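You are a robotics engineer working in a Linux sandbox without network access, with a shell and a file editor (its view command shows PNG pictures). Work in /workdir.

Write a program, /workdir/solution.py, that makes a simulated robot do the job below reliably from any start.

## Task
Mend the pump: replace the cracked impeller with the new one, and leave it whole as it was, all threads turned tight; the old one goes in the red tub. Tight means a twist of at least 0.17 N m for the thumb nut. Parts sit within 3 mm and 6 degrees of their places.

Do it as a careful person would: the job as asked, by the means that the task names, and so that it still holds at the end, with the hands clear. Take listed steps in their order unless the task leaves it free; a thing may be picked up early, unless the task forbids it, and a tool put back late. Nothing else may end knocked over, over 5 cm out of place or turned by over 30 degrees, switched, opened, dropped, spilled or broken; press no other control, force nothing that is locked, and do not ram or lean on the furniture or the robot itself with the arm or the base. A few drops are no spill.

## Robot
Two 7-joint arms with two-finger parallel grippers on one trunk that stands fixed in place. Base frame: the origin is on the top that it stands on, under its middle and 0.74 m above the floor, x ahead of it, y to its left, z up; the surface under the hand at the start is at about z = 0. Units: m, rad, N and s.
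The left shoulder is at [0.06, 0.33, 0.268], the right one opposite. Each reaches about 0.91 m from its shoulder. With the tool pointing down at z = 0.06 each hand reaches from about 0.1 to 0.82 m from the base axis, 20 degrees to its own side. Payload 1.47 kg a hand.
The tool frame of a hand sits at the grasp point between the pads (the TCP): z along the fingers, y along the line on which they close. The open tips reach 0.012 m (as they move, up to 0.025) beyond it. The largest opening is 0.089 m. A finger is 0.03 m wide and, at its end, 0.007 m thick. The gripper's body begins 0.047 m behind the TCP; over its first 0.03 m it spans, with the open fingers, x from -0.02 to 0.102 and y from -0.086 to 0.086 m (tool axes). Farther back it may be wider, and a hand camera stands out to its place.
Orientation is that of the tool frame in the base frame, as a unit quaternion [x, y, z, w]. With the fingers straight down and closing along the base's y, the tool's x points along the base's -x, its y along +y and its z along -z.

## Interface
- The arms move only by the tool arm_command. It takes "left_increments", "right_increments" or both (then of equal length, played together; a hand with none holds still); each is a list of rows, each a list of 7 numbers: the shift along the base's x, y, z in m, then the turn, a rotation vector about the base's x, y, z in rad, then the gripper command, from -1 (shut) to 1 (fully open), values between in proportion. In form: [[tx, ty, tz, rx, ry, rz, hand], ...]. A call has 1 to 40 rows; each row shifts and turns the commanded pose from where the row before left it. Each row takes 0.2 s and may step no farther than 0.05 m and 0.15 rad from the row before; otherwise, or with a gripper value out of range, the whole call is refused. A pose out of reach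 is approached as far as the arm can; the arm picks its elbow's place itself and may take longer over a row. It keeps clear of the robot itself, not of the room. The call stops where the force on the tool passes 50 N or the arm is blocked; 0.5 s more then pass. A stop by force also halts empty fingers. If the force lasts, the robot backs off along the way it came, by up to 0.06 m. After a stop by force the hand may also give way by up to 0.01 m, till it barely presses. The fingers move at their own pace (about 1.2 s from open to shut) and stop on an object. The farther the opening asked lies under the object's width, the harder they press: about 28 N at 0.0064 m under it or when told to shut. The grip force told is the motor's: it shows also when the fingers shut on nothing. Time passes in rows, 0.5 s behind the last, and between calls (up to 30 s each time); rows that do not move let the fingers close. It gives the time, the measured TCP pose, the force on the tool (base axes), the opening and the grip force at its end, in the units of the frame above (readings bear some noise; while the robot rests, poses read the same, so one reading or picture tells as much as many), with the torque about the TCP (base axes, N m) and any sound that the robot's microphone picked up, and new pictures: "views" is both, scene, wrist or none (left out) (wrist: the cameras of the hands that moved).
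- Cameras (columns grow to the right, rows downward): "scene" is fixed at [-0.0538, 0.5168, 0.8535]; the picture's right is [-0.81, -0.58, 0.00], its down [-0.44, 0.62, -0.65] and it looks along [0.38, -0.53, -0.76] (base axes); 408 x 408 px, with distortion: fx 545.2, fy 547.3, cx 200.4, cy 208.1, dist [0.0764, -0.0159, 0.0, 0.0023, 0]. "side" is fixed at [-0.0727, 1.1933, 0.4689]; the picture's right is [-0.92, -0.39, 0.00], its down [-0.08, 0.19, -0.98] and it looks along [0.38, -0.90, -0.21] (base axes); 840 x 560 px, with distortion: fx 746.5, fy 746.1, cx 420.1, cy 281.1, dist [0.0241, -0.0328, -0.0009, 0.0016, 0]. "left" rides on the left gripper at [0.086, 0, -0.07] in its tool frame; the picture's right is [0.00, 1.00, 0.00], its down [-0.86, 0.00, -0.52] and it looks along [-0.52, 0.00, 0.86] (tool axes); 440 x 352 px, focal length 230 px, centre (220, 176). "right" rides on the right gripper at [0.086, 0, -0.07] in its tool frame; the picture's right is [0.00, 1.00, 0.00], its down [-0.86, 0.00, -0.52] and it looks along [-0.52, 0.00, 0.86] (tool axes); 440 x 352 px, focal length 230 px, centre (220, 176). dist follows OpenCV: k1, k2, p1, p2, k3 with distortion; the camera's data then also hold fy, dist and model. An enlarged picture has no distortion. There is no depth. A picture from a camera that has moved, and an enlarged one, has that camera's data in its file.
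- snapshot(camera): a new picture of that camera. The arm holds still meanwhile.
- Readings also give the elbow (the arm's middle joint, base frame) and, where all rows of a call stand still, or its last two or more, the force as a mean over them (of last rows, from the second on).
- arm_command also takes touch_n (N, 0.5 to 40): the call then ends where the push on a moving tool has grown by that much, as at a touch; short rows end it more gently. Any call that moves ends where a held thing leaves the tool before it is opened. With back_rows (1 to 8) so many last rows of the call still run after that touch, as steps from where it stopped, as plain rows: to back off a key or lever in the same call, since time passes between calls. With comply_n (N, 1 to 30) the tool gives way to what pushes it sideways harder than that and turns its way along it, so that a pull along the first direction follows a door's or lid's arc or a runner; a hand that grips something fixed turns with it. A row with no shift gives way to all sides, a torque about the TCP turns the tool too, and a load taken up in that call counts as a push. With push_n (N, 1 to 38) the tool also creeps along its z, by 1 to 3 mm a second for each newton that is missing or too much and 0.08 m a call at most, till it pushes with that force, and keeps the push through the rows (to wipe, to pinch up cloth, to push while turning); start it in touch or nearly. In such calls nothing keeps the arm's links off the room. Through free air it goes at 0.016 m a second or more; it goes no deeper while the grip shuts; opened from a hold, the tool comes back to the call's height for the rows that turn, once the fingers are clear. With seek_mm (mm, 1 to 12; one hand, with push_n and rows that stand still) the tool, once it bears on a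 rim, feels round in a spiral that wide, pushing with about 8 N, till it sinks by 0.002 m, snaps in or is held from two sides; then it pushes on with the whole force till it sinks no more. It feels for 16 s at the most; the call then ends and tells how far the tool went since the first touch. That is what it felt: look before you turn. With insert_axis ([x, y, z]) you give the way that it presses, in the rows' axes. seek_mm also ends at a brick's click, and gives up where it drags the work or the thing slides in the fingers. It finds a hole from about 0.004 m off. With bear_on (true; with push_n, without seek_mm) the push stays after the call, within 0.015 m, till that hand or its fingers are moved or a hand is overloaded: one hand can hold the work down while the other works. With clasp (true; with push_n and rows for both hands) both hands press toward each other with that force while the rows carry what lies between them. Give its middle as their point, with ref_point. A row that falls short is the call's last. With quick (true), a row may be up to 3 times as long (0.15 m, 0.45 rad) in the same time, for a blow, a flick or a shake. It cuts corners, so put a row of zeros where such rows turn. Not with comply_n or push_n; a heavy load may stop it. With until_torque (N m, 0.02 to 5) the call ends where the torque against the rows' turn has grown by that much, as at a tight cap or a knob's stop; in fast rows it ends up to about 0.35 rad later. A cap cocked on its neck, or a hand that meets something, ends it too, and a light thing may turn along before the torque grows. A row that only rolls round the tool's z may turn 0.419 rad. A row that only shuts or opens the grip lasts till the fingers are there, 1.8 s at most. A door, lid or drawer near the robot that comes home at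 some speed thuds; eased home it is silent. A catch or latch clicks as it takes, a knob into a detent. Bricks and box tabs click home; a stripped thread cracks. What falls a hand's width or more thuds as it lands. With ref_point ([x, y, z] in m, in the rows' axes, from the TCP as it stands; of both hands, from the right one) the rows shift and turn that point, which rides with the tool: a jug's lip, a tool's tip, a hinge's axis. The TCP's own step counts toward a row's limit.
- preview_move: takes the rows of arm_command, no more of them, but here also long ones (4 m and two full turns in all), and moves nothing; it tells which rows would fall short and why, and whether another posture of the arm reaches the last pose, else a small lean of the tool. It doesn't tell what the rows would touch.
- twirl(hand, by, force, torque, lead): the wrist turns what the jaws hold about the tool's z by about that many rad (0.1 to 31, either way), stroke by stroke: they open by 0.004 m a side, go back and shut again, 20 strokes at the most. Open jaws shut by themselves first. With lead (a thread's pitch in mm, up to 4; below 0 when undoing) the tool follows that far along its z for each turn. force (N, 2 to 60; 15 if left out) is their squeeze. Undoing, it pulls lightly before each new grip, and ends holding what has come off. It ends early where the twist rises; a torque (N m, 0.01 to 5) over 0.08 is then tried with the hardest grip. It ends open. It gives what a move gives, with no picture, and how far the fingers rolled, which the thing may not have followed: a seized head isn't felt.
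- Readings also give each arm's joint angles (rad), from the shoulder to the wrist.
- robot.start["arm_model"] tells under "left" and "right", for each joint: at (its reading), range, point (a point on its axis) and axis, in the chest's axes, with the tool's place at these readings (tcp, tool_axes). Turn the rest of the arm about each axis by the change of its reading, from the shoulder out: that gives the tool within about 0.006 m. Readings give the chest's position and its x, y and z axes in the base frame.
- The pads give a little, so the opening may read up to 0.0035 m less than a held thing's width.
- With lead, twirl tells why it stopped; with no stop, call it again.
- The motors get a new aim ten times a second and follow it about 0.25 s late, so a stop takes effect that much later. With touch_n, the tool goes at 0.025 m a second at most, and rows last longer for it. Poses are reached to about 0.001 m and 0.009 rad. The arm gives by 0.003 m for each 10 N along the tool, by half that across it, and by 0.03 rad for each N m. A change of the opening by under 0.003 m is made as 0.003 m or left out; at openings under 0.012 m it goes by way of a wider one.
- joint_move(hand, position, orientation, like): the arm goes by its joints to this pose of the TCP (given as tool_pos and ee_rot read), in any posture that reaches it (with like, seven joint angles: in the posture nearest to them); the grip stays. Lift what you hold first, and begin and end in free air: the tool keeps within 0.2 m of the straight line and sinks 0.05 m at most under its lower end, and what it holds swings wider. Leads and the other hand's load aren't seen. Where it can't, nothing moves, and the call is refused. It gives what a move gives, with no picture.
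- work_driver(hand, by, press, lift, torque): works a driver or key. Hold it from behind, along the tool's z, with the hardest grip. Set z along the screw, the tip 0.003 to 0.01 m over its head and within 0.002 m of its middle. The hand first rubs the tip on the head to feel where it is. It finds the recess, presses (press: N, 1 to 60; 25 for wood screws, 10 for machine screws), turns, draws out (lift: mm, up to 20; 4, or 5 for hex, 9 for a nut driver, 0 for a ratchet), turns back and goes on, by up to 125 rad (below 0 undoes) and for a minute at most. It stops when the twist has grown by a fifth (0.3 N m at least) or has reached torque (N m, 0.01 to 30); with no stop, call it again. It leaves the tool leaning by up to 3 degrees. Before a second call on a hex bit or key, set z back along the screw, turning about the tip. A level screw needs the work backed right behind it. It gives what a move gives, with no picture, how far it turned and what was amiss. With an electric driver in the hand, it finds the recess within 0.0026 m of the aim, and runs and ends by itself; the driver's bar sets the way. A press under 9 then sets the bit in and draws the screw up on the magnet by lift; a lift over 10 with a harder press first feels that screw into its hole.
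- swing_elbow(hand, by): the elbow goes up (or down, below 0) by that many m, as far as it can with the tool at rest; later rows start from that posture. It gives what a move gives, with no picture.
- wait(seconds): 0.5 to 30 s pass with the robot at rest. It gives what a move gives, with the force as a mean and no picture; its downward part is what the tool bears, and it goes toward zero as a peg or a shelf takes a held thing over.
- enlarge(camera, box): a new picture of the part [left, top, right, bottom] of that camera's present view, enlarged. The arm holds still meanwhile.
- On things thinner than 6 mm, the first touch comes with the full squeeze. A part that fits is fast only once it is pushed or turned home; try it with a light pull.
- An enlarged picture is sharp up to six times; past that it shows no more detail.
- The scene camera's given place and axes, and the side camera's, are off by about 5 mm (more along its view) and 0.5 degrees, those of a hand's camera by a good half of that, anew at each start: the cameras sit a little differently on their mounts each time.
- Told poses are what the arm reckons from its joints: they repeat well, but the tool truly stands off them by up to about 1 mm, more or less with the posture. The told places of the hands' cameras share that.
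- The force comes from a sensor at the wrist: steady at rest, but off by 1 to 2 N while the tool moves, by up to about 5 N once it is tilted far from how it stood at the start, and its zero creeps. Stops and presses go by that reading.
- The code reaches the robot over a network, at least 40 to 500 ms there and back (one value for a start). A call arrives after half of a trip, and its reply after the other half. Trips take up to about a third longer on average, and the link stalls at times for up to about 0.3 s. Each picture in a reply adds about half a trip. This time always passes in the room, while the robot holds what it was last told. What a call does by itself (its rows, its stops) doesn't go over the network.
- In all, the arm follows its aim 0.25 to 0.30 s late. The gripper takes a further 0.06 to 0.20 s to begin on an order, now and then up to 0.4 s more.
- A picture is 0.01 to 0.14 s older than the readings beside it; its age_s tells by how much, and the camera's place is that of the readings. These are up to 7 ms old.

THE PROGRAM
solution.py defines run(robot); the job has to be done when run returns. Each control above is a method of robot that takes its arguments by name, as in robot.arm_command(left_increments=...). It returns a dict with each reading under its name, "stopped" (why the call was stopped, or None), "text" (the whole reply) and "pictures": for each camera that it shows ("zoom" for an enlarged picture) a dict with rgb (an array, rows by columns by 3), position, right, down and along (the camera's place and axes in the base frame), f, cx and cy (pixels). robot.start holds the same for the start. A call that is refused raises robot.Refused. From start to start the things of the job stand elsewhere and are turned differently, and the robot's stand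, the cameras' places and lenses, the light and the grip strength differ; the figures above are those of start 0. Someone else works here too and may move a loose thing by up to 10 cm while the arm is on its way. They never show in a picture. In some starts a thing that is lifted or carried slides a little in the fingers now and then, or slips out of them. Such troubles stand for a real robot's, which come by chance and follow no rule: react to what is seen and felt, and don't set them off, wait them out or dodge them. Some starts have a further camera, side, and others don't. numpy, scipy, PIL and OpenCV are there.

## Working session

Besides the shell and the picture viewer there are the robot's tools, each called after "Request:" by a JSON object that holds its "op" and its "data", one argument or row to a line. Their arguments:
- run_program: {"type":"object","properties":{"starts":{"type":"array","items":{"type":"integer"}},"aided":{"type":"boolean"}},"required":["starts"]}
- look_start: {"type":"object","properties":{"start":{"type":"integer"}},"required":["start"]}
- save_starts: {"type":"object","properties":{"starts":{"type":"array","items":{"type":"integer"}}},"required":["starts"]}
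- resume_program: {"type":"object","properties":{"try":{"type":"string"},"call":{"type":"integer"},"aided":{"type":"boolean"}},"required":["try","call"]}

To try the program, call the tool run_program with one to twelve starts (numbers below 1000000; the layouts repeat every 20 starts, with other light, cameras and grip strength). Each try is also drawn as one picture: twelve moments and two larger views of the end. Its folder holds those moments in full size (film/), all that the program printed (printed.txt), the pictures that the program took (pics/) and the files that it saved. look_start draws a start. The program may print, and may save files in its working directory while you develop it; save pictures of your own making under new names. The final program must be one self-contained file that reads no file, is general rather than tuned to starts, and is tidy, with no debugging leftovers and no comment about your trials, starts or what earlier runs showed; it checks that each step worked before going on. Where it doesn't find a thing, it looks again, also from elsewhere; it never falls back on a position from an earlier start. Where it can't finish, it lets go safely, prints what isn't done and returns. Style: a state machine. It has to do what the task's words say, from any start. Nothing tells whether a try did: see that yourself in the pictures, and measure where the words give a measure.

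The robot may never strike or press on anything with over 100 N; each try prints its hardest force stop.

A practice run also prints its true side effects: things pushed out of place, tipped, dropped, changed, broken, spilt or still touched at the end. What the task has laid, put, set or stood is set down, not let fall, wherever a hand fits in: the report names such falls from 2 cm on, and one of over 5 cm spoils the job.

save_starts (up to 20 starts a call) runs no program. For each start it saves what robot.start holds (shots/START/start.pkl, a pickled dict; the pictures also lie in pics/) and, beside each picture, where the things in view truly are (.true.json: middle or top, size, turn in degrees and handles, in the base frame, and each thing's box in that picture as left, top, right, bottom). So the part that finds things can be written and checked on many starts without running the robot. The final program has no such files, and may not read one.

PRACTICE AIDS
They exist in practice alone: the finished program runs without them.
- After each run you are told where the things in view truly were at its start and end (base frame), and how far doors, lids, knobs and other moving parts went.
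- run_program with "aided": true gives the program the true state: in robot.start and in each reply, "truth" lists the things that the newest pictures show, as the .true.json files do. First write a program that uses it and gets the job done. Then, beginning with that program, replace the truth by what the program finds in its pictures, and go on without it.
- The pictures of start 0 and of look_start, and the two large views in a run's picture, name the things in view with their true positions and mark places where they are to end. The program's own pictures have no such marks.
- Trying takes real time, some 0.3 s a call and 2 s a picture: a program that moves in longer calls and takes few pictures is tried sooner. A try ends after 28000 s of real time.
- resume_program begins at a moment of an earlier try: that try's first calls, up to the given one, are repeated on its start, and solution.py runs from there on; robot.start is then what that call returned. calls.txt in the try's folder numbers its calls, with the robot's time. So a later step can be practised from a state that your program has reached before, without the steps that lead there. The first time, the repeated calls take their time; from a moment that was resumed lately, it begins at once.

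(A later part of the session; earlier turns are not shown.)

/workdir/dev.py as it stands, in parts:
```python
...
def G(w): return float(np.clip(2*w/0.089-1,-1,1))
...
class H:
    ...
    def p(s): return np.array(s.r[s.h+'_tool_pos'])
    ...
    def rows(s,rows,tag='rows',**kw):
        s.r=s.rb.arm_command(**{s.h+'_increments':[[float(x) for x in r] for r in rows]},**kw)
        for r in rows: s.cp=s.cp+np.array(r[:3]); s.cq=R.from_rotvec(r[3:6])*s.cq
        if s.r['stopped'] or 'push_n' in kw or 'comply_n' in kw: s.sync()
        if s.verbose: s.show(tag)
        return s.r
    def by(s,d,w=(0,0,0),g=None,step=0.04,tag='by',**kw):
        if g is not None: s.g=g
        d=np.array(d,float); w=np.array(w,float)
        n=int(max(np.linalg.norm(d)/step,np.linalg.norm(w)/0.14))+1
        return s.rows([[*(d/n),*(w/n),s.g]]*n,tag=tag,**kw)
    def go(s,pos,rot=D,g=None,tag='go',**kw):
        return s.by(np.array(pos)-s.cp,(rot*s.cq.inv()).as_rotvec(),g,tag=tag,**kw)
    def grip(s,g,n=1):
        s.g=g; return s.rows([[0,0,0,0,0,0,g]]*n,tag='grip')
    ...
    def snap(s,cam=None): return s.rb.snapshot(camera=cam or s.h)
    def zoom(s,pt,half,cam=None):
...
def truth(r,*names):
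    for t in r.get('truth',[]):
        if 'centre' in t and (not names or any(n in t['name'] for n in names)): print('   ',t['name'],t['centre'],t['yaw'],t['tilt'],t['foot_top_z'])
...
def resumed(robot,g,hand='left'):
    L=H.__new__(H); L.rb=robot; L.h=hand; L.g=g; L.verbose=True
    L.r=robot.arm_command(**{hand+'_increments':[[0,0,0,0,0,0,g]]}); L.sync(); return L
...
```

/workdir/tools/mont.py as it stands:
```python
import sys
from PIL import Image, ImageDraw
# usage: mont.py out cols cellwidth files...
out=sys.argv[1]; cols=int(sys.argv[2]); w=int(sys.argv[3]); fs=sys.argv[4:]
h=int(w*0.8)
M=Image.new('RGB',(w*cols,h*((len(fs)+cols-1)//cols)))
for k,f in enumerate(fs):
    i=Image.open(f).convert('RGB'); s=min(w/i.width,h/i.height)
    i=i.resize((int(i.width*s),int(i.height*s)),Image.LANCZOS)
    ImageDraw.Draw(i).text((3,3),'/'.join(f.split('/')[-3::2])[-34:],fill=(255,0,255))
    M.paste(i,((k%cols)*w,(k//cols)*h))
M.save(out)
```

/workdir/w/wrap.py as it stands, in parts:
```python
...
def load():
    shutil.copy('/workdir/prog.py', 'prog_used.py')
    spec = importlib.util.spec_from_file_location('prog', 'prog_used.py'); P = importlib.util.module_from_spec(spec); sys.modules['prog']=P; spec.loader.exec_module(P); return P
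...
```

```bash
cd /workdir; cat > solution.py <<'E'
import sys,pickle; sys.path.insert(0,'/workdir')
from dev import *
def run(robot):
    h=resumed(robot,-1,'right')
    def look():
        r=h.zoom(h.p+[0,0,-0.04],0.06,'side'); truth(r,'cover','plate')
    look()
    for k in range(3):
        h.by([0,0,0.008],step=0.002); look()
    h.by([0,0,0.03]); look()
    h.zoom(h.p+[0,0,-0.03],0.06)
E
grep -n -B1 -A3 '#16[89] ' runs/013_start11/log.txt | cut -c1-100 | head -8; sed -n '167,170p' runs/013_start11/calls.txt; python -c "
import pickle
for s in (1,11):print(pickle.load(open(f'shots/{s}/start.pkl','rb'))['pictures']['side']['position'])"
```

```text
233-  #167 r t=327 n=1 d=[0.7, 0.4, -0.6],0.00 p=[0.3239, 0.0489, 0.1415] yaw=-0.526 F=[0.1, 0.2, 0.
234:  #168 r t=328 n=2 d=[0.0, 0.0, 0.0],0.00 p=[0.3239, 0.0489, 0.1415] yaw=-0.526 F=[0.1, 0.2, 0.2
235:  #169 r t=330 n=8 d=[0.0, 0.0, 30.0],0.00 p=[0.3233, 0.0491, 0.1721] yaw=-0.526 F=[0.2, 0.5, -0
236-  #170 r t=331 n=1 d=[0.0, 0.0, 33.0],0.00 p=[0.3242, 0.0491, 0.2054] yaw=-0.526 F=[-0.2, 0.5, -
237-STATE SET_ASIDE cover #170 t=331
238-  #171 r t=333 n=6 d=[-123.6, -158.9, 0.0],-0.00 p=[0.1997, -0.11, 0.2039] yaw=-0.528 F=[0.3, 0.
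167 326.6 s arm_command
168 328.2 s arm_command
169 330.4 s arm_command
170 331.1 s arm_command
[-0.0447  0.9032  0.4698]
[ 0.0144 -0.7577  0.5099]
```

Request:
{"op": "resume_program", "data": {
  "try": "013_start11",
  "call": 168,
  "aided": true
}}

```text
start 11: the program ran to its end; ended at 336 s after 16 calls; force stops 0; side effects: hk pump cover is still touched; picture: runs/014_start11/film.png
truly, at the start (base frame, m): new impeller middle [0.437, 0.076, 0.018], turned -179.0 degrees; inlet plate middle [0.324, 0.05, 0.097], turned -90.0 degrees; pump cover middle [0.337, 0.05, 0.116], turned -90.0 degrees; thumb nut middle [0.376, 0.05, 0.11], turned -90.0 degrees; thumb nut middle [0.298, 0.095, 0.11], turned -90.0 degrees; thumb nut middle [0.298, 0.005, 0.11], turned -90.0 degrees; cracked impeller middle [0.324, 0.05, 0.088], turned -90.0 degrees; red tub top [0.366, -0.183, 0.004], turned -119.0 degrees; red tub middle [0.366, -0.183, 0.018], turned -119.0 degrees
truly, at the end (base frame, m): new impeller middle [0.437, 0.076, 0.018], turned -179.0 degrees; inlet plate middle [0.324, 0.05, 0.151], turned -90.0 degrees; pump cover middle [0.336, 0.049, 0.17], turned -90.0 degrees; thumb nut middle [0.166, 0.095, 0.009], turned 6.0 degrees; thumb nut middle [0.284, 0.21, 0.009], turned -2.0 degrees; thumb nut middle [0.165, 0.001, 0.009], turned 99.0 degrees; cracked impeller middle [0.324, 0.05, 0.088], turned -90.0 degrees; red tub top [0.366, -0.183, 0.004], turned -119.0 degrees; red tub middle [0.366, -0.183, 0.018], turned -119.0 degrees; leaflet middle [0.637, 0.029, 0.133], turned -90.0 degrees
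    inlet plate [0.324, 0.05, 0.096] -90.0 0 [0.084, 0.109]
    pump cover [0.336, 0.049, 0.116] -90.0 0 [0.093, 0.139]
[by] t=330.8 p=[0.3237, 0.0492, 0.1495] rot=[-0.002, 0.002, -0.528] F=[0.3, 0.4, -0.4] T=[-0.04, 0.01, 0.02] o=0.0288 gf=27.4 j7=-1.597 st= 
    inlet plate [0.324, 0.05, 0.104] -90.0 0 [0.092, 0.117]
    pump cover [0.336, 0.049, 0.124] -90.0 0 [0.101, 0.147]
[by] t=332.6 p=[0.3235, 0.0492, 0.1576] rot=[-0.002, 0.002, -0.528] F=[-0.1, 0.5, -0.3] T=[-0.08, -0.03, 0.01] o=0.0288 gf=28.2 j7=-1.606 st= 
    inlet plate [0.324, 0.05, 0.113] -90.0 0 [0.1, 0.125]
    pump cover [0.336, 0.049, 0.132] -90.0 0 [0.109, 0.155]
[by] t=334.4 p=[0.3235, 0.0493, 0.1656] rot=[-0.002, 0.002, -0.528] F=[0.2, 0.4, -0.4] T=[-0.06, 0.0, 0.02] o=0.0288 gf=28.0 j7=-1.614 st= 
    inlet plate [0.324, 0.05, 0.12] -90.0 0 [0.108, 0.133]
    pump cover [0.336, 0.049, 0.14] -90.0 0 [0.117, 0.163]
[by] t=335.5 p=[0.3233, 0.0485, 0.1958] rot=[-0.002, 0.002, -0.528] F=[0.1, 0.3, -0.3] T=[-0.04, 0.01, 0.02] o=0.0288 gf=27.9 j7=-1.648 st= 
    inlet plate [0.324, 0.05, 0.151] -90.0 0 [0.138, 0.163]
    pump cover [0.336, 0.049, 0.17] -90.0 0 [0.147, 0.193]
```

```bash
cd /workdir; python tools/mont.py /tmp/m.png 3 480 runs/014_start11/pics/*zoom.png; ls runs/014_start11/pics/*zoom.png | wc -l
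```

```text
6
```

View /tmp/m.png

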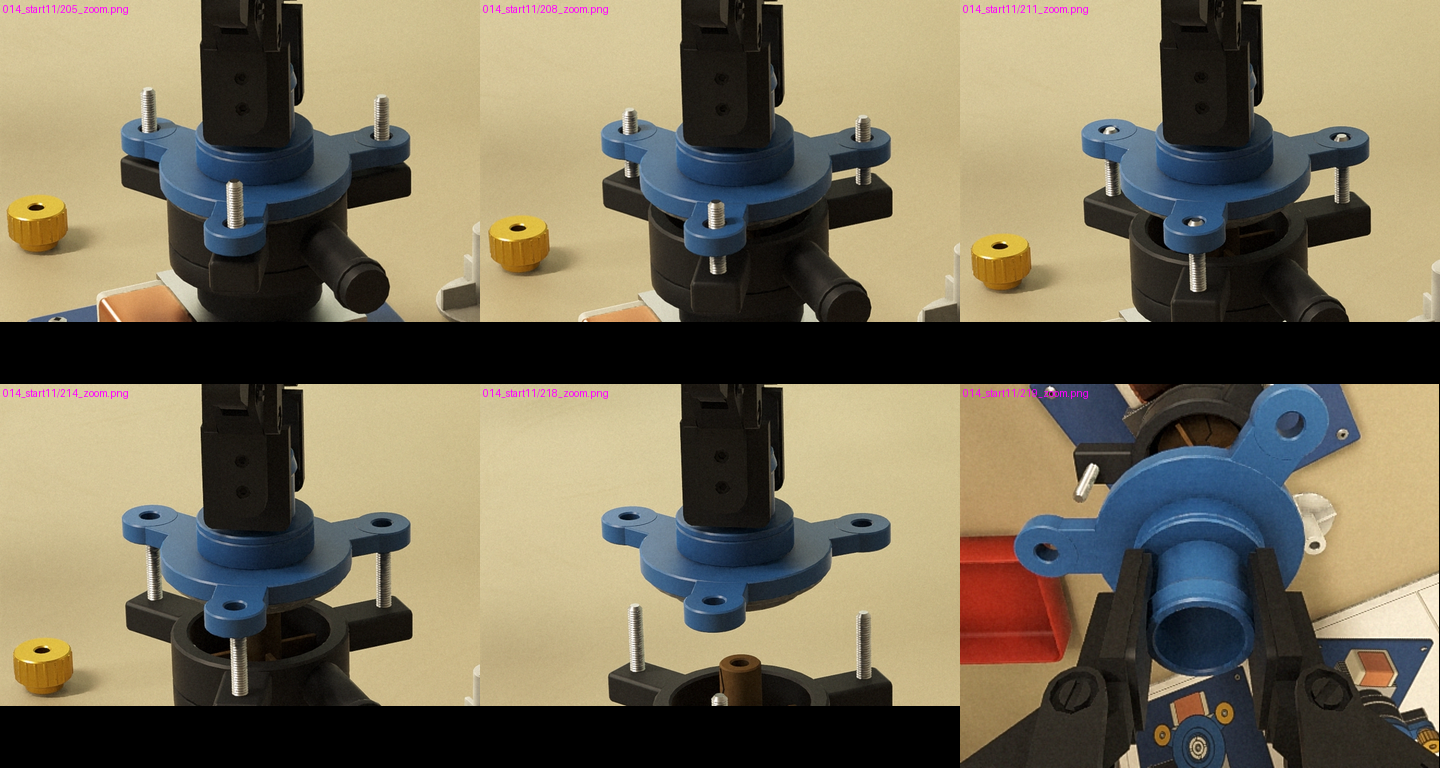

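```bash
cd /workdir; cat > solution.py <<'E'
import sys,pickle; sys.path.insert(0,'/workdir')
from dev import *
def run(robot):
    h=resumed(robot,-1,'right'); h.verbose=False
    def steps(d,n,lim=35):
        out=[]
        for k in range(n):
            r=h.rows([[0,0,d,0,0,0,h.g]]); 
            snd=[l for l in r['text'].split('\n') if 'sound' in l or 'hear' in l or 'click' in l or 'stopped' in l]
            out.append(f"{h.p[2]*1e3:.1f}:{r['right_force'][2]}"+(str(snd) if snd else ''))
            if abs(r['right_force'][2])>lim: break
        print(' '.join(out)); truth(h.snap(),'cover','plate')
    for k in range(2):
        steps(0.0007,14); steps(-0.0007,28)
    steps(0.001,24)
E
```

```text
(no output)
```

Request:
{"op": "resume_program", "data": {
  "try": "013_start11",
  "call": 168,
  "aided": true
}}

```text
start 11: the program ran to its end; ended at 414 s after 113 calls; force stops 0; side effects: hk pump cover is still touched; picture: runs/015_start11/film.png
truly, at the start (base frame, m): new impeller middle [0.437, 0.076, 0.018], turned -179.0 degrees; inlet plate middle [0.324, 0.05, 0.097], turned -90.0 degrees; pump cover middle [0.337, 0.05, 0.116], turned -90.0 degrees; thumb nut middle [0.376, 0.05, 0.11], turned -90.0 degrees; thumb nut middle [0.298, 0.095, 0.11], turned -90.0 degrees; thumb nut middle [0.298, 0.005, 0.11], turned -90.0 degrees; cracked impeller middle [0.324, 0.05, 0.088], turned -90.0 degrees; red tub top [0.366, -0.183, 0.004], turned -119.0 degrees; red tub middle [0.366, -0.183, 0.018], turned -119.0 degrees
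truly, at the end (base frame, m): new impeller middle [0.437, 0.076, 0.018], turned -179.0 degrees; inlet plate middle [0.324, 0.051, 0.097], turned -90.0 degrees; pump cover middle [0.337, 0.05, 0.123], turned -91.0 degrees; thumb nut middle [0.166, 0.095, 0.009], turned 6.0 degrees; thumb nut middle [0.284, 0.21, 0.009], turned -2.0 degrees; thumb nut middle [0.165, 0.001, 0.009], turned 99.0 degrees; red tub top [0.366, -0.183, 0.004], turned -119.0 degrees; red tub middle [0.366, -0.183, 0.018], turned -119.0 degrees; leaflet middle [0.637, 0.029, 0.133], turned -90.0 degrees
142.2:0.4 143.2:0.0 143.9:-0.4 144.6:-0.8 144.7:-0.8 146.0:-0.9 146.1:-0.8 146.8:-0.8 148.2:-0.8 148.3:-0.7 149.3:-0.7 150.2:-0.6 150.9:-0.9 151.0:-0.7
    inlet plate [0.324, 0.05, 0.106] -90.0 0 [0.093, 0.118]
    pump cover [0.336, 0.049, 0.125] -90.0 0 [0.102, 0.148]
151.0:-0.6 149.4:-0.6 149.4:-0.5 148.1:-0.4 148.2:-0.3 147.0:-0.3 147.0:-0.3 145.7:-0.2 145.8:-0.2 144.6:-0.3 144.4:0.0 143.1:-0.3 142.9:-0.2 141.7:-0.3 141.7:0.2 141.7:3.2 141.7:5.2 141.7:4.9 141.7:5.9 141.7:8.8 141.7:9.0 141.5:10.9 141.5:12.0 141.5:14.6 141.5:15.0 141.5:17.0 141.5:19.5 141.5:19.3
    inlet plate [0.324, 0.051, 0.096] -90.0 0 [0.084, 0.109]
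    pump cover [0.337, 0.05, 0.116] -91.0 0 [0.093, 0.139]
141.5:19.2 141.5:17.3 141.5:16.6 141.5:13.7 141.5:11.5 141.5:11.6 141.5:11.1 141.5:8.0 141.5:6.6 141.5:7.5 141.5:4.9 141.7:2.7 141.7:0.6 141.7:0.6
    inlet plate [0.324, 0.05, 0.096] -90.0 0 [0.084, 0.109]
    pump cover [0.337, 0.049, 0.116] -91.0 0 [0.093, 0.139]
141.7:0.5 141.7:3.2 141.7:3.2 141.7:3.5 141.7:6.7 141.6:8.7 141.6:8.2 141.6:10.5 141.6:12.7 141.6:11.9 141.6:14.7 141.6:16.9 141.6:17.6 141.5:19.5 141.5:21.9 141.5:21.8 141.5:24.1 140.9:25.3 140.9:26.3 138.8:24.6 138.8:25.8 138.8:26.7 138.8:28.5 138.8:30.8 138.8:30.2 138.8:33.1 138.8:35.3
    inlet plate [0.324, 0.051, 0.096] -90.0 0 [0.084, 0.109]
    pump cover [0.337, 0.05, 0.116] -91.0 0 [0.093, 0.139]
138.8:33.0 138.7:31.4 138.7:29.1 138.7:26.1 138.7:26.2 138.7:24.3 138.7:22.2 138.7:15.8 138.7:12.5 138.7:13.1 138.7:10.6 138.7:10.7 138.7:4.8 138.7:4.1 138.7:2.2 138.7:0.2 139.1:-2.0 140.4:-2.0 141.3:-1.7 141.3:-1.7 142.6:-1.6 143.8:-2.1 144.8:-2.0 145.7:-2.3
    inlet plate [0.324, 0.051, 0.097] -90.0 0 [0.084, 0.109]
    pump cover [0.337, 0.05, 0.123] -91.0 0 [0.099, 0.146]
```

Request:
{"op": "resume_program", "data": {
  "try": "013_start2",
  "call": 155,
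  "aided": true
}}

```text
start 2: the program ran to its end; ended at 467 s after 114 calls; force stops 0; side effects: hk pump cover is still touched; picture: runs/016_start2/film.png
truly, at the start (base frame, m): new impeller middle [0.17, -0.065, 0.018], turned 0.0 degrees; inlet plate middle [0.274, 0.1, 0.097], turned -90.0 degrees; pump cover middle [0.287, 0.1, 0.116], turned -90.0 degrees; thumb nut middle [0.326, 0.1, 0.11], turned -90.0 degrees; thumb nut middle [0.248, 0.145, 0.11], turned -90.0 degrees; thumb nut middle [0.248, 0.055, 0.11], turned -90.0 degrees; cracked impeller middle [0.274, 0.1, 0.088], turned -90.0 degrees; red tub top [0.415, -0.242, 0.004], turned -77.0 degrees; red tub middle [0.415, -0.242, 0.018], turned -77.0 degrees; leaflet middle [0.595, 0.183, 0.133], turned -96.0 degrees
truly, at the end (base frame, m): new impeller middle [0.17, -0.065, 0.018], turned 0.0 degrees; inlet plate middle [0.274, 0.1, 0.097], turned -88.0 degrees; pump cover middle [0.287, 0.1, 0.123], turned -90.0 degrees; thumb nut middle [0.231, 0.26, 0.009], turned 18.0 degrees; thumb nut middle [0.315, -0.06, 0.009], turned 65.0 degrees; thumb nut middle [0.135, 0.195, 0.009], turned 21.0 degrees; cracked impeller middle [0.274, 0.1, 0.088], turned -90.0 degrees; red tub top [0.415, -0.242, 0.004], turned -77.0 degrees; leaflet middle [0.595, 0.183, 0.133], turned -96.0 degrees; red tub middle [0.415, -0.242, 0.018], turned -77.0 degrees
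142.6:0.1 143.0:0.1 143.6:0.2 144.5:-0.8 145.2:-0.7 145.8:-0.7 146.6:-0.7 147.3:-0.8 148.3:-0.8 149.1:-0.8 149.8:-0.8 150.5:-0.5 150.7:-0.6 151.6:-0.5
    inlet plate [0.274, 0.1, 0.1] -89.0 6 [0.083, 0.117]
    pump cover [0.287, 0.1, 0.125] -90.0 0 [0.102, 0.148]
151.5:-0.5 149.7:-0.5 149.9:-0.5 148.6:0.0 148.6:-0.1 147.3:-0.3 147.4:-0.2 145.7:-0.3 145.9:-0.2 144.7:-0.3 143.7:-0.3 143.2:-0.3 143.3:-0.3 142.1:0.2 142.1:2.5 142.1:2.7 142.1:4.7 142.1:7.5 142.0:6.5 142.0:7.7 142.0:10.1 142.0:10.6 142.0:12.0 142.0:15.3 141.9:14.4 141.9:17.0 141.9:18.6 141.9:19.0
    inlet plate [0.274, 0.101, 0.096] -89.0 0 [0.084, 0.109]
    pump cover [0.288, 0.101, 0.116] -90.0 0 [0.093, 0.139]
141.9:17.7 141.8:17.1 141.8:17.1 141.8:15.0 141.8:13.5 141.8:10.5 141.7:9.7 141.7:8.8 141.7:7.2 141.7:7.3 141.7:3.8 141.7:2.5 141.8:1.3 141.9:0.8
    inlet plate [0.274, 0.101, 0.096] -88.0 0 [0.084, 0.109]
    pump cover [0.287, 0.1, 0.116] -90.0 0 [0.093, 0.139]
141.9:0.4 141.8:2.3 141.8:5.1 141.8:5.0 141.8:7.5 141.8:7.6 141.8:8.6 142.0:9.7 142.0:12.9 142.0:14.3 142.0:14.2 141.9:15.6 141.9:18.2 141.9:17.8 141.9:20.5 141.9:22.7 141.9:22.7 141.9:24.7 140.1:22.5 140.0:22.7 140.0:24.5 138.9:24.6 138.9:26.2 138.9:26.4 138.8:28.7 138.8:30.3 138.8:30.0 138.7:30.4
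    inlet plate [0.274, 0.101, 0.096] -88.0 0 [0.084, 0.109]
    pump cover [0.288, 0.101, 0.116] -90.0 0 [0.093, 0.139]
138.7:30.4 138.7:26.4 138.7:26.6 138.7:22.4 138.7:21.9 138.7:20.4 138.7:18.0 138.7:13.8 138.7:12.0 138.7:9.1 138.7:9.1 138.7:8.7 138.7:5.1 138.7:4.5 138.8:2.6 138.9:1.4 139.1:-0.4 140.5:-0.4 141.6:-0.5 142.1:-0.4 143.2:-0.4 144.3:-0.4 145.3:-0.4 146.1:-0.5
    inlet plate [0.274, 0.1, 0.097] -88.0 0 [0.084, 0.109]
    pump cover [0.287, 0.1, 0.123] -90.0 0 [0.1, 0.146]
```

```bash
cd /workdir; cat > solution.py <<'E'
import sys,pickle; sys.path.insert(0,'/workdir')
from dev import *
def run(robot):
    h=resumed(robot,-1,'right'); h.verbose=False
    z0=h.p[2]; out=[]
    def state():
        r=h.zoom(h.p+[0,0,-0.04],0.06); t={t['name']:t for t in r['truth'] if 'centre' in t}.get('inlet plate')
        return None if t is None else (t['centre'],t['yaw'],t['tilt'])
    rng=np.random.default_rng(0); c=h.cp.copy()
    for k in range(12):
        f=h.r['right_force']
        h.by([0,0,0.02],step=0.004); s=state()
        print(k,np.round((h.p-c)[:2]*1e3,1),f,s)
        h.by([0,0,-0.024],step=0.002,touch_n=4)
        if k>=3:
            h.grip(G(0.04)); h.go([*(c[:2]+rng.uniform(-0.0008,0.0008,2)),z0],h.cq); h.grip(-1,2)
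        else: h.go([*h.cp[:2],z0],h.cq)
E
```

```text
(no output)
```

Request:
{"op": "resume_program", "data": {
  "try": "013_start11",
  "call": 168,
  "aided": true
}}

```text
start 11: the program ran to its end; ended at 425 s after 67 calls; force stops 0; side effects: hk pump cover is still touched; picture: runs/017_start11/film.png
truly, at the start (base frame, m): new impeller middle [0.437, 0.076, 0.018], turned -179.0 degrees; inlet plate middle [0.324, 0.05, 0.097], turned -90.0 degrees; pump cover middle [0.337, 0.05, 0.116], turned -90.0 degrees; thumb nut middle [0.376, 0.05, 0.11], turned -90.0 degrees; thumb nut middle [0.298, 0.095, 0.11], turned -90.0 degrees; thumb nut middle [0.298, 0.005, 0.11], turned -90.0 degrees; cracked impeller middle [0.324, 0.05, 0.088], turned -90.0 degrees; red tub top [0.366, -0.183, 0.004], turned -119.0 degrees; red tub middle [0.366, -0.183, 0.018], turned -119.0 degrees
truly, at the end (base frame, m): new impeller middle [0.437, 0.076, 0.018], turned -179.0 degrees; inlet plate middle [0.324, 0.05, 0.097], turned -90.0 degrees; pump cover middle [0.336, 0.049, 0.116], turned -90.0 degrees; thumb nut middle [0.166, 0.095, 0.009], turned 6.0 degrees; thumb nut middle [0.284, 0.21, 0.009], turned -2.0 degrees; thumb nut middle [0.165, 0.001, 0.009], turned 99.0 degrees; red tub top [0.366, -0.183, 0.004], turned -119.0 degrees; red tub middle [0.366, -0.183, 0.018], turned -119.0 degrees; leaflet middle [0.637, 0.029, 0.133], turned -90.0 degrees
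0 [-0.1  0.3] [0.3, 0.2, 0.2] ([0.324, 0.05, 0.116], -90.0, 0)
1 [-0.2  0.3] [-0.3, -0.1, 0.3] ([0.324, 0.05, 0.116], -90.0, 0)
2 [-0.3  0.4] [-0.2, 0.4, 0.5] ([0.324, 0.05, 0.116], -90.0, 0)
3 [-0.1  0.1] [0.2, 0.4, 1.0] ([0.324, 0.05, 0.116], -90.0, 0)
4 [ 0.1 -0.3] [1.3, 2.4, 0.3] ([0.323, 0.05, 0.097], -90.0, 0)
5 [-0.7 -0.6] [1.0, 3.1, 0.6] ([0.323, 0.05, 0.097], -90.0, 0)
6 [ 0.2 -0.3] [0.2, 0.8, 0.4] ([0.324, 0.05, 0.117], -90.0, 0)
7 [-0.4  0. ] [0.1, 0.2, 0.3] ([0.324, 0.05, 0.116], -90.0, 0)
8 [-0.5  0.5] [0.1, 0.4, 0.3] ([0.324, 0.05, 0.116], -90.0, 0)
9 [ 0.9 -1.1] [1.0, 2.9, 0.4] ([0.324, 0.049, 0.116], -90.0, 0)
10 [ 0.2 -0.7] [1.3, 3.0, 0.9] ([0.324, 0.05, 0.115], -90.0, 0)
11 [ 1.2 -1.2] [2.5, 0.7, 2.5] ([0.324, 0.05, 0.114], -90.0, 0)
```

```bash
cd /workdir && ls && wc -l prog.py w/wrap.py && sed -n 1,420p prog.py
```

```text
__pycache__
dev.py
pics
prog.py
runs
shots
solution.py
start0
tools
w
 1171 prog.py
   58 w/wrap.py
 1229 total
"""Mend the pump: swap its cracked impeller for the new one.

The right hand does the work while the left stands aside. Things are found by
colour in the hand camera and measured by fitting their edges. The place of a
part is the middle of its top face. Units are m, rad and N, in the base frame.
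"""
import enum
import itertools

import cv2
import numpy as np
from scipy.optimize import least_squares
from scipy.spatial.transform import Rotation

MM = 0.001
TURN = 2 * np.pi
UP = np.array([0.0, 0.0, 1.0])

FULL_OPENING = 0.089
WRIST_LIMIT = 2.85
TRAVEL_HEIGHT = 0.205
SURVEY_HEIGHT = 0.42
HOVER = 0.04

STUD_CIRCLE = 0.052
PITCH = 0.8 * MM
NUT_LOOSE_RISE = 6 * MM
SNUG_TORQUE = 0.08
TIGHT_TORQUE = 0.25
LEAST_TORQUE = 0.20

TUB_SIZE = (0.13, 0.11)
TUB_RIM = 0.035
TUB_FLOOR = 0.004
LEAFLET_WIDTH = 0.42

GOOD_FIT = 0.25
TROUBLES_ALLOWED = 30

SURVEY_POSES = [(0.19, 0.10, 0.0), (0.19, -0.14, 0.0), (0.36, 0.10, -1.57), (0.36, -0.10, -3.1),
                (0.30, -0.30, -1.57), (0.33, 0.18, 0.0), (0.20, 0.0, -3.1), (0.33, 0.10, -4.5)]

# Colour classes: ranges of log(red / green) and log(blue / green), relative to the table.
COLOURS = {
    'table': ((-0.14, 0.14), (-0.22, 0.09)),
    'pale': ((-0.13, 0.06), (0.06, 0.32)),
    'brass': ((-0.08, 0.45), (-4.0, -0.45)),
    'brown': ((0.10, 0.50), (-1.20, -0.28)),
    'red': ((0.70, 4.0), (-0.60, 0.40)),
    'blue': ((-4.0, -0.40), (0.40, 4.0)),
}


class Trouble(Exception):
    """A step did not work out; the job takes stock and goes on."""


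class Hopeless(Exception):
    """The job cannot be finished."""


def unit(vectors):
    return vectors / np.linalg.norm(vectors, axis=-1, keepdims=True)


def heading(angle):
    """The level unit vector at this angle about z."""
    return np.stack([np.cos(angle), np.sin(angle), np.zeros_like(angle)], axis=-1)


def spin(angle):
    return Rotation.from_rotvec([0.0, 0.0, angle])


def wrap(angle, period=TURN):
    return (angle + period / 2) % period - period / 2


def at_height(point, z):
    return np.array([point[0], point[1], z])


def apart(a, b):
    """The level distance between points."""
    return np.linalg.norm(np.asarray(a)[..., :2] - np.asarray(b)[..., :2], axis=-1)


def level_grid(half, step):
    ticks = np.arange(-round(half / step), round(half / step) + 1) * step
    return np.array([(x, y, 0.0) for x in ticks for y in ticks])


def circle(centre, radius, first=0.0, last=TURN, count=72):
    """Points and tangents of a level arc."""
    angles = first + (np.arange(count) + 0.5) * (last - first) / count
    return centre + radius * heading(angles), heading(angles + TURN / 4)


def line(start, end, count=16):
    """Points and tangents of a straight edge."""
    return np.linspace(start, end, count), np.tile(unit(end - start), (count, 1))


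def joined(edges):
    points, tangents = zip(*edges)
    return np.vstack(points), np.vstack(tangents)


# ---------------------------------------------------------------------- parts

class Kind:
    """A sort of part: a turned profile (radius, height over its top, in mm) and how to handle it."""

    CELL = 0.05 * MM

    def __init__(self, profile, radius, width, opening, tcp_above, seat, entry,
                 marks=None, period=None):
        self.profile = np.array(profile, float) * MM
        self.height = -self.profile[:, 1].min()
        self.radius = radius        # of its footprint
        self.width = width          # where it is gripped
        self.opening = opening      # of the fingers on their way round it
        self.tcp_above = tcp_above  # height of the TCP over its top in the grip
        self.seat = seat            # height of its top in the whole pump
        self.entry = entry          # height of its top where it first meets the pump
        self.marks = marks          # edges that show how it is turned
        self.period = period        # the turn after which it looks the same
        cells = np.round(np.abs(self.profile) / self.CELL + [0, 1]).astype(np.int32)
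        solid = np.zeros(cells.max(axis=0)[::-1] + 3, np.uint8)
        cv2.fillPoly(solid, [cells], 1)
        self.solid = cv2.erode(solid, np.ones((3, 3), np.uint8))

    def contains(self, points):
        row = np.clip(1 - points[..., 2] / self.CELL, 0, self.solid.shape[0] - 1)
        column = np.minimum(apart(points, np.zeros(2)) / self.CELL, self.solid.shape[1] - 1)
        return self.solid[np.round(row).astype(int), np.round(column).astype(int)] > 0

    def top_edges(self, eye):
        """The edges round the top face that can be seen from the eye, in the part's frame."""
        points, tangents = joined(circle(z * UP, r) for r, z in self.profile if z > -2 * MM)
        ranges = np.geomspace(0.2 * MM, 0.04, 40)[:, None]
        hidden = self.contains(points[:, None] + ranges * unit(eye - points)[:, None]).any(axis=1)
        return points[~hidden], tangents[~hidden]


def ear_marks():
    edges = []
    for angle in np.arange(3) * TURN / 3:
        centre = STUD_CIRCLE * heading(angle) - 38 * MM * UP
        edges += [circle(centre, 3.4 * MM, count=24),
                  circle(centre, 11.2 * MM, angle - 1.7, angle + 1.7, 32)]
    return joined(edges)


def vane_marks():
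    edges = []
    for angle, side in itertools.product(np.arange(4) * TURN / 4, (-1, 1)):
        flank = side * 1.2 * MM * heading(angle + TURN / 4) - 24 * MM * UP
        edges.append(line(flank + 9 * MM * heading(angle), flank + 22 * MM * heading(angle)))
    return joined(edges)


NUT = Kind([(3.0, -18), (8, -18), (8, -13), (12.2, -13), (12.2, -0.8), (11.4, 0), (3.8, 0),
            (3.0, -0.8)],
           radius=0.013, width=0.0245, opening=0.034, tcp_above=0.012, seat=0.119, entry=0.135)
COVER = Kind([(11.8, -46), (34, -46), (34, -40), (21, -40), (21, -27), (15, -27), (15, -0.8),
              (14.2, 0), (12.3, 0), (11.8, -0.5)],
             radius=0.064, width=0.030, opening=0.046, tcp_above=0.003, seat=0.139, entry=0.163,
             marks=ear_marks(), period=TURN / 3)
PLATE = Kind([(13, -25), (26, -25), (26, -20), (34, -20), (34, -16), (17, -16), (17, -0.6),
              (16.4, 0), (13.5, 0), (13, -0.5)],
             radius=0.034, width=0.034, opening=0.046, tcp_above=0.013, seat=0.109, entry=0.117)
IMPELLER = Kind([(3.3, -36), (23, -36), (23, -33), (8, -33), (8, -0.6), (7.4, 0), (3.8, 0),
                 (3.3, -0.5)],
                radius=0.023, width=0.016, opening=0.030, tcp_above=0.010, seat=0.106, entry=0.127,
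                marks=vane_marks(), period=TURN / 4)


class Where(enum.Enum):
    SEATED = 'in the pump'
    HELD = 'in the hand'
    ASIDE = 'on the table'
    ASTRAY = 'astray'
    IN_TUB = 'in the tub'


class Part:
    def __init__(self, name, kind, colour, where):
        self.name, self.kind, self.colour, self.where = name, kind, colour, where
        self.place = None     # where it was last known to be
        self.turn = 0.0       # how it was turned there
        self.seat = None      # its place in the pump
        self.seat_turn = 0.0
        self.seat_yaw = 0.0   # the hand's yaw when the seat was measured
        self.in_hand = None   # its place in the tool frame while it is held
        self.tight = False


# ------------------------------------------------------------------- pictures

class View:
    """A picture of a hand camera, with the error of the camera's mount taken out."""

    def __init__(self, picture, mount):
        self.rgb = np.asarray(picture['rgb'], np.float32)
        self.f = picture['f']
        self.centre = np.array([picture['cx'], picture['cy']]) - 0.5
        self.told_eye = np.array(picture['position'], float)
        self.told_axes = np.column_stack([picture[axis] for axis in ('right', 'down', 'along')])
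        self.fields = {}
        self.remount(mount)

    def remount(self, mount):
        self.eye = self.told_eye + self.told_axes @ mount[:3]
        self.axes = self.told_axes @ Rotation.from_rotvec(mount[3:]).as_matrix()

    def pixels(self, points):
        local = (np.asarray(points) - self.eye) @ self.axes
        return self.centre + self.f * local[..., :2] / np.maximum(local[..., 2:], 1e-3)

    def on_level(self, pixels, z):
        """Where the rays of these pixels meet the level plane at height z."""
        slope = (np.asarray(pixels, float) - self.centre) / self.f
        rays = np.concatenate([slope, np.ones_like(slope[..., :1])], axis=-1) @ self.axes.T
        return self.eye + rays * (z - self.eye[2]) / np.minimum(rays[..., 2:], -1e-3)

    def pixel_size(self, point):
        return (point - self.eye) @ self.axes[:, 2] / self.f

    def sample(self, image, points):
        """The image's values at a two-dimensional array of points; zero outside the picture."""
        return cv2.remap(image, self.pixels(points).astype(np.float32), None, cv2.INTER_LINEAR)

    def chroma(self):
        """Per pixel: log(red / green), log(blue / green) and log(green)."""
        red, green, blue = np.log(cv2.GaussianBlur(self.rgb, (0, 0), 0.7) + 4).transpose(2, 0, 1)
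        return np.dstack([red - green, blue - green, green])

    def table_colour(self):
        return np.median(self.chroma()[:int(0.6 * len(self.rgb))].reshape(-1, 3), axis=0)

    def mask(self, colour, table):
        def within(name):
            (a0, a1), (b0, b1) = COLOURS[name]
            return ((a0 < chroma[..., 0]) & (chroma[..., 0] < a1)
                    & (b0 < chroma[..., 1]) & (chroma[..., 1] < b1))

        chroma = self.chroma() - table
        lit = chroma[..., 2] > (-0.9 if colour in ('pale', 'table') else -2.2)
        if colour == 'pale':
            bare = (within('table') & lit).astype(np.float32)
            weight = cv2.blur(bare, (91, 91)) + 0.02
            for channel in (0, 1):
                chroma[..., channel] -= cv2.blur(chroma[..., channel] * bare, (91, 91)) / weight
        return (within(colour) & lit).astype(np.uint8)

    def blobs(self, mask, z):
        """The patches of a mask, largest first: (middle at height z, area, pixels)."""
        kernel = np.ones((3, 3), np.uint8)
        mask = cv2.morphologyEx(cv2.morphologyEx(mask, cv2.MORPH_CLOSE, kernel), cv2.MORPH_OPEN, kernel)
        count, labels, stats, middles = cv2.connectedComponentsWithStats(mask)
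        found = []
        for label in range(1, count):
            middle = self.on_level(middles[label], z)
            area = stats[label, cv2.CC_STAT_AREA] * self.pixel_size(middle) ** 2
            if area > 5e-5 and apart(middle, self.eye) < 0.8:
                found.append((middle, area, np.argwhere(labels == label)[:, ::-1]))
        return sorted(found, key=lambda blob: -blob[1])

    def edge_field(self, sigma):
        """Per pixel: the strength of the edge there and its direction, as a doubled angle."""
        sigma = max(0.7, round(float(sigma), 1))
        if sigma not in self.fields:
            smooth = cv2.GaussianBlur(self.rgb, (0, 0), sigma)
            du = cv2.Sobel(smooth, cv2.CV_32F, 1, 0) * sigma / 8
            dv = cv2.Sobel(smooth, cv2.CV_32F, 0, 1) * sigma / 8
            size = np.sqrt((du * du + dv * dv).sum(axis=2)) + 1e-3
            field = np.dstack([(dv * dv - du * du).sum(axis=2), -2 * (du * dv).sum(axis=2)])
            self.fields[sigma] = (field / (size * (size + 8))[..., None]).astype(np.float32)
        return self.fields[sigma]

    def match(self, points, tangents, shifts, blur):
        """How well the edges lie on edges of the picture (1 at best), for each of the shifts."""
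        du, dv = unit(self.pixels(points + 1e-4 * tangents) - self.pixels(points)).T
        field = self.edge_field(blur / self.pixel_size(points.mean(axis=0)))
        seen = self.sample(field, points + shifts[:, None])
        return (seen * np.column_stack([du * du - dv * dv, 2 * du * dv])).sum(axis=2).mean(axis=1)

    def fit_top(self, kind, guess, search):
        """The place of an upright part near the guess, and how well it fits."""
        place = np.array(guess, float)
        for half, step, blur in ((search, 0.5 * MM, 0.45 * MM), (0.6 * MM, 0.1 * MM, 0.2 * MM)):
            points, tangents = kind.top_edges(self.eye - place)
            shifts = level_grid(half, step)
            scores = self.match(points + place, tangents, shifts, blur)
            place += shifts[scores.argmax()]
        return place, scores.max()

    def fit_marks(self, kind, place, turn):
        """The place and the turn (the one nearest to `turn`) that a part's marks show."""
        points, tangents = kind.marks
        for span, half, blur in ((kind.period / 2, 1.0 * MM, 0.7 * MM), (0.03, 1.0 * MM, 0.3 * MM)):
            shifts = level_grid(half, half / 5 if span < 0.1 else half)
            turns = turn + np.linspace(-span, span, 21 if span < 0.1 else 91)
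            scores = np.array([self.match(spin(t).apply(points) + place, spin(t).apply(tangents),
                                          shifts, blur) for t in turns])
            best_turn, best_shift = np.unravel_index(scores.argmax(), scores.shape)
            place, turn = place + shifts[best_shift], turns[best_turn]
        return place, turn, scores.max()


def pump_features(x, y, turn):
    """The tops of the three nuts and of the cover, for a pump at this place."""
    nuts = np.array([x, y, NUT.seat]) + STUD_CIRCLE * heading(turn + np.arange(3) * TURN / 3)
    return np.vstack([nuts, [x, y, COVER.seat]])


def find_pump(view, table):
    """The pump's (x, y, turn), from three brass nuts in a triangle round something blue."""
    brass = [middle for middle, area, _ in view.blobs(view.mask('brass', table), NUT.seat - 5 * MM)
             if 1e-4 < area < 1.2e-3]
    blue = view.mask('blue', table).astype(np.float32)
    for trio in map(np.array, itertools.combinations(brass[:12], 3)):
        if np.abs(apart(trio, np.roll(trio, 1, axis=0)) - STUD_CIRCLE * np.sqrt(3)).max() > 9 * MM:
            continue
        middle = trio.mean(axis=0)
        if view.sample(blue, circle(at_height(middle, 0.1), 0.028)[0][None]).mean() > 0.6:
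            arms = (trio - middle) @ [1, 1j, 0]
            return np.array([middle[0], middle[1], np.angle((arms ** 3).sum()) / 3])
    return None


def fit_mount(sightings, mount, pump):
    """Adjust the camera's mount and the pump's place to sightings (view, feature, pixel)."""
    def misfits(unknown):
        features = pump_features(*unknown[6:])
        errors = [unknown[:3] / (3 * MM), unknown[3:6] / 0.005]
        for view, index, pixel in sightings:
            view.remount(unknown[:6])
            errors.append((view.on_level(pixel, features[index, 2]) - features[index])[:2] / (0.2 * MM))
        return np.concatenate(errors)

    solution = least_squares(misfits, np.r_[mount, pump], loss='soft_l1', x_scale=MM).x
    return solution[:6], solution[6:], np.median(np.abs(misfits(solution)[6:])) * 0.2 * MM


def find_leaflet_foot(view, table):
    """The two ends of the line on which the leaflet stands, as far as it is seen."""
    mask = view.mask('pale', table)
    mask[int(0.8 * len(mask)):] = 0
    for middle, area, pixels in view.blobs(mask, 0.0):
        if area > 0.008 and middle[0] > 0.3:
            points = view.on_level(pixels, 0.0)
            strips = np.round(points[:, 1] / (8 * MM))
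            rim = np.array([points[strips == strip][points[strips == strip, 0].argmin()]
                            for strip in np.unique(strips)])
            best = np.zeros(len(rim), bool)
            for angle in np.arange(-0.8, 0.8, 0.015):
                depth = rim @ heading(angle)
                on_line = np.abs(depth - depth[:, None]) < 3.5 * MM
                best = max(best, on_line[on_line.sum(axis=1).argmax()], key=np.sum)
            if best.sum() >= 12:
                return rim[best]
    return None


# ------------------------------------------------------------------ workspace

def hand_balls(opening):
    """Balls (x, y, z, radius in the tool frame) that cover the hand."""
    half = opening / 2
    balls = [(-0.04, 0, -0.10, 0.02), (0, 0, -0.16, 0.045), (0, 0, -0.22, 0.05),
             (0.086, 0, -0.07, 0.024), (0.055, 0, -0.10, 0.016)]
    for side in (-1, 1):
        balls += [(-0.008, side * (half + 0.004), 0.017, 0.008), (0.008, side * (half + 0.004), 0.017, 0.008),
                  (0, side * (half + 0.004), -0.012, 0.016), (0, side * (half + 0.02), -0.06, 0.021),
                  (0, side * 0.02, -0.11, 0.04)]
    return np.array(balls)


def attitude(yaw, lean=0.0):
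    """The tool pointing down, leant about its closing line and turned about the vertical."""
    return spin(yaw) * Rotation.from_rotvec([0.0, np.pi + lean, 0.0])


def gaps(points, posts):
    """The distance from each point to the nearest post (x, y, radius, top)."""
    level = apart(points[..., None, :], posts) - posts[:, 2]
    over = points[..., None, 2] - posts[:, 3]
    outside = np.hypot(np.maximum(level, 0), np.maximum(over, 0))
    return (outside + np.minimum(np.maximum(level, over), 0)).min(axis=-1)


def hand_gap(posts, tcp, yaw, opening, lean=0.0):
    balls = hand_balls(opening)
    return (gaps(tcp + attitude(yaw, lean).apply(balls[:, :3]), posts) - balls[:, 3]).min()


class Bench:
    """What stands on the table, as upright posts, and where the table is bare."""

    CELL = 0.005

    def __init__(self, shoulders):
        self.robot_posts = [(0, 0, 0.055, 0.1), (0.05, 0, 0.036, 0.103), (-0.01, 0, 0.03, 1.0)]
        self.robot_posts += [(x, y, 0.072, 0.5) for x, y in shoulders]
        self.pump = None
        self.tub = None
        self.leaflet_foot = np.zeros((0, 3))
        self.spoilt_spots = []
        x, y = np.meshgrid(np.arange(0.0, 0.7, self.CELL), np.arange(-0.6, 0.6, self.CELL), indexing='ij')
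        self.cells = np.dstack([x, y, np.zeros_like(x)])
        self.bare = np.zeros(x.shape, bool)

    def note_table(self, view, table):
        self.bare |= view.sample(view.mask('table', table), self.cells) > 0
        foot = find_leaflet_foot(view, table)
        if foot is not None:
            self.leaflet_foot = np.vstack([self.leaflet_foot, foot])
```

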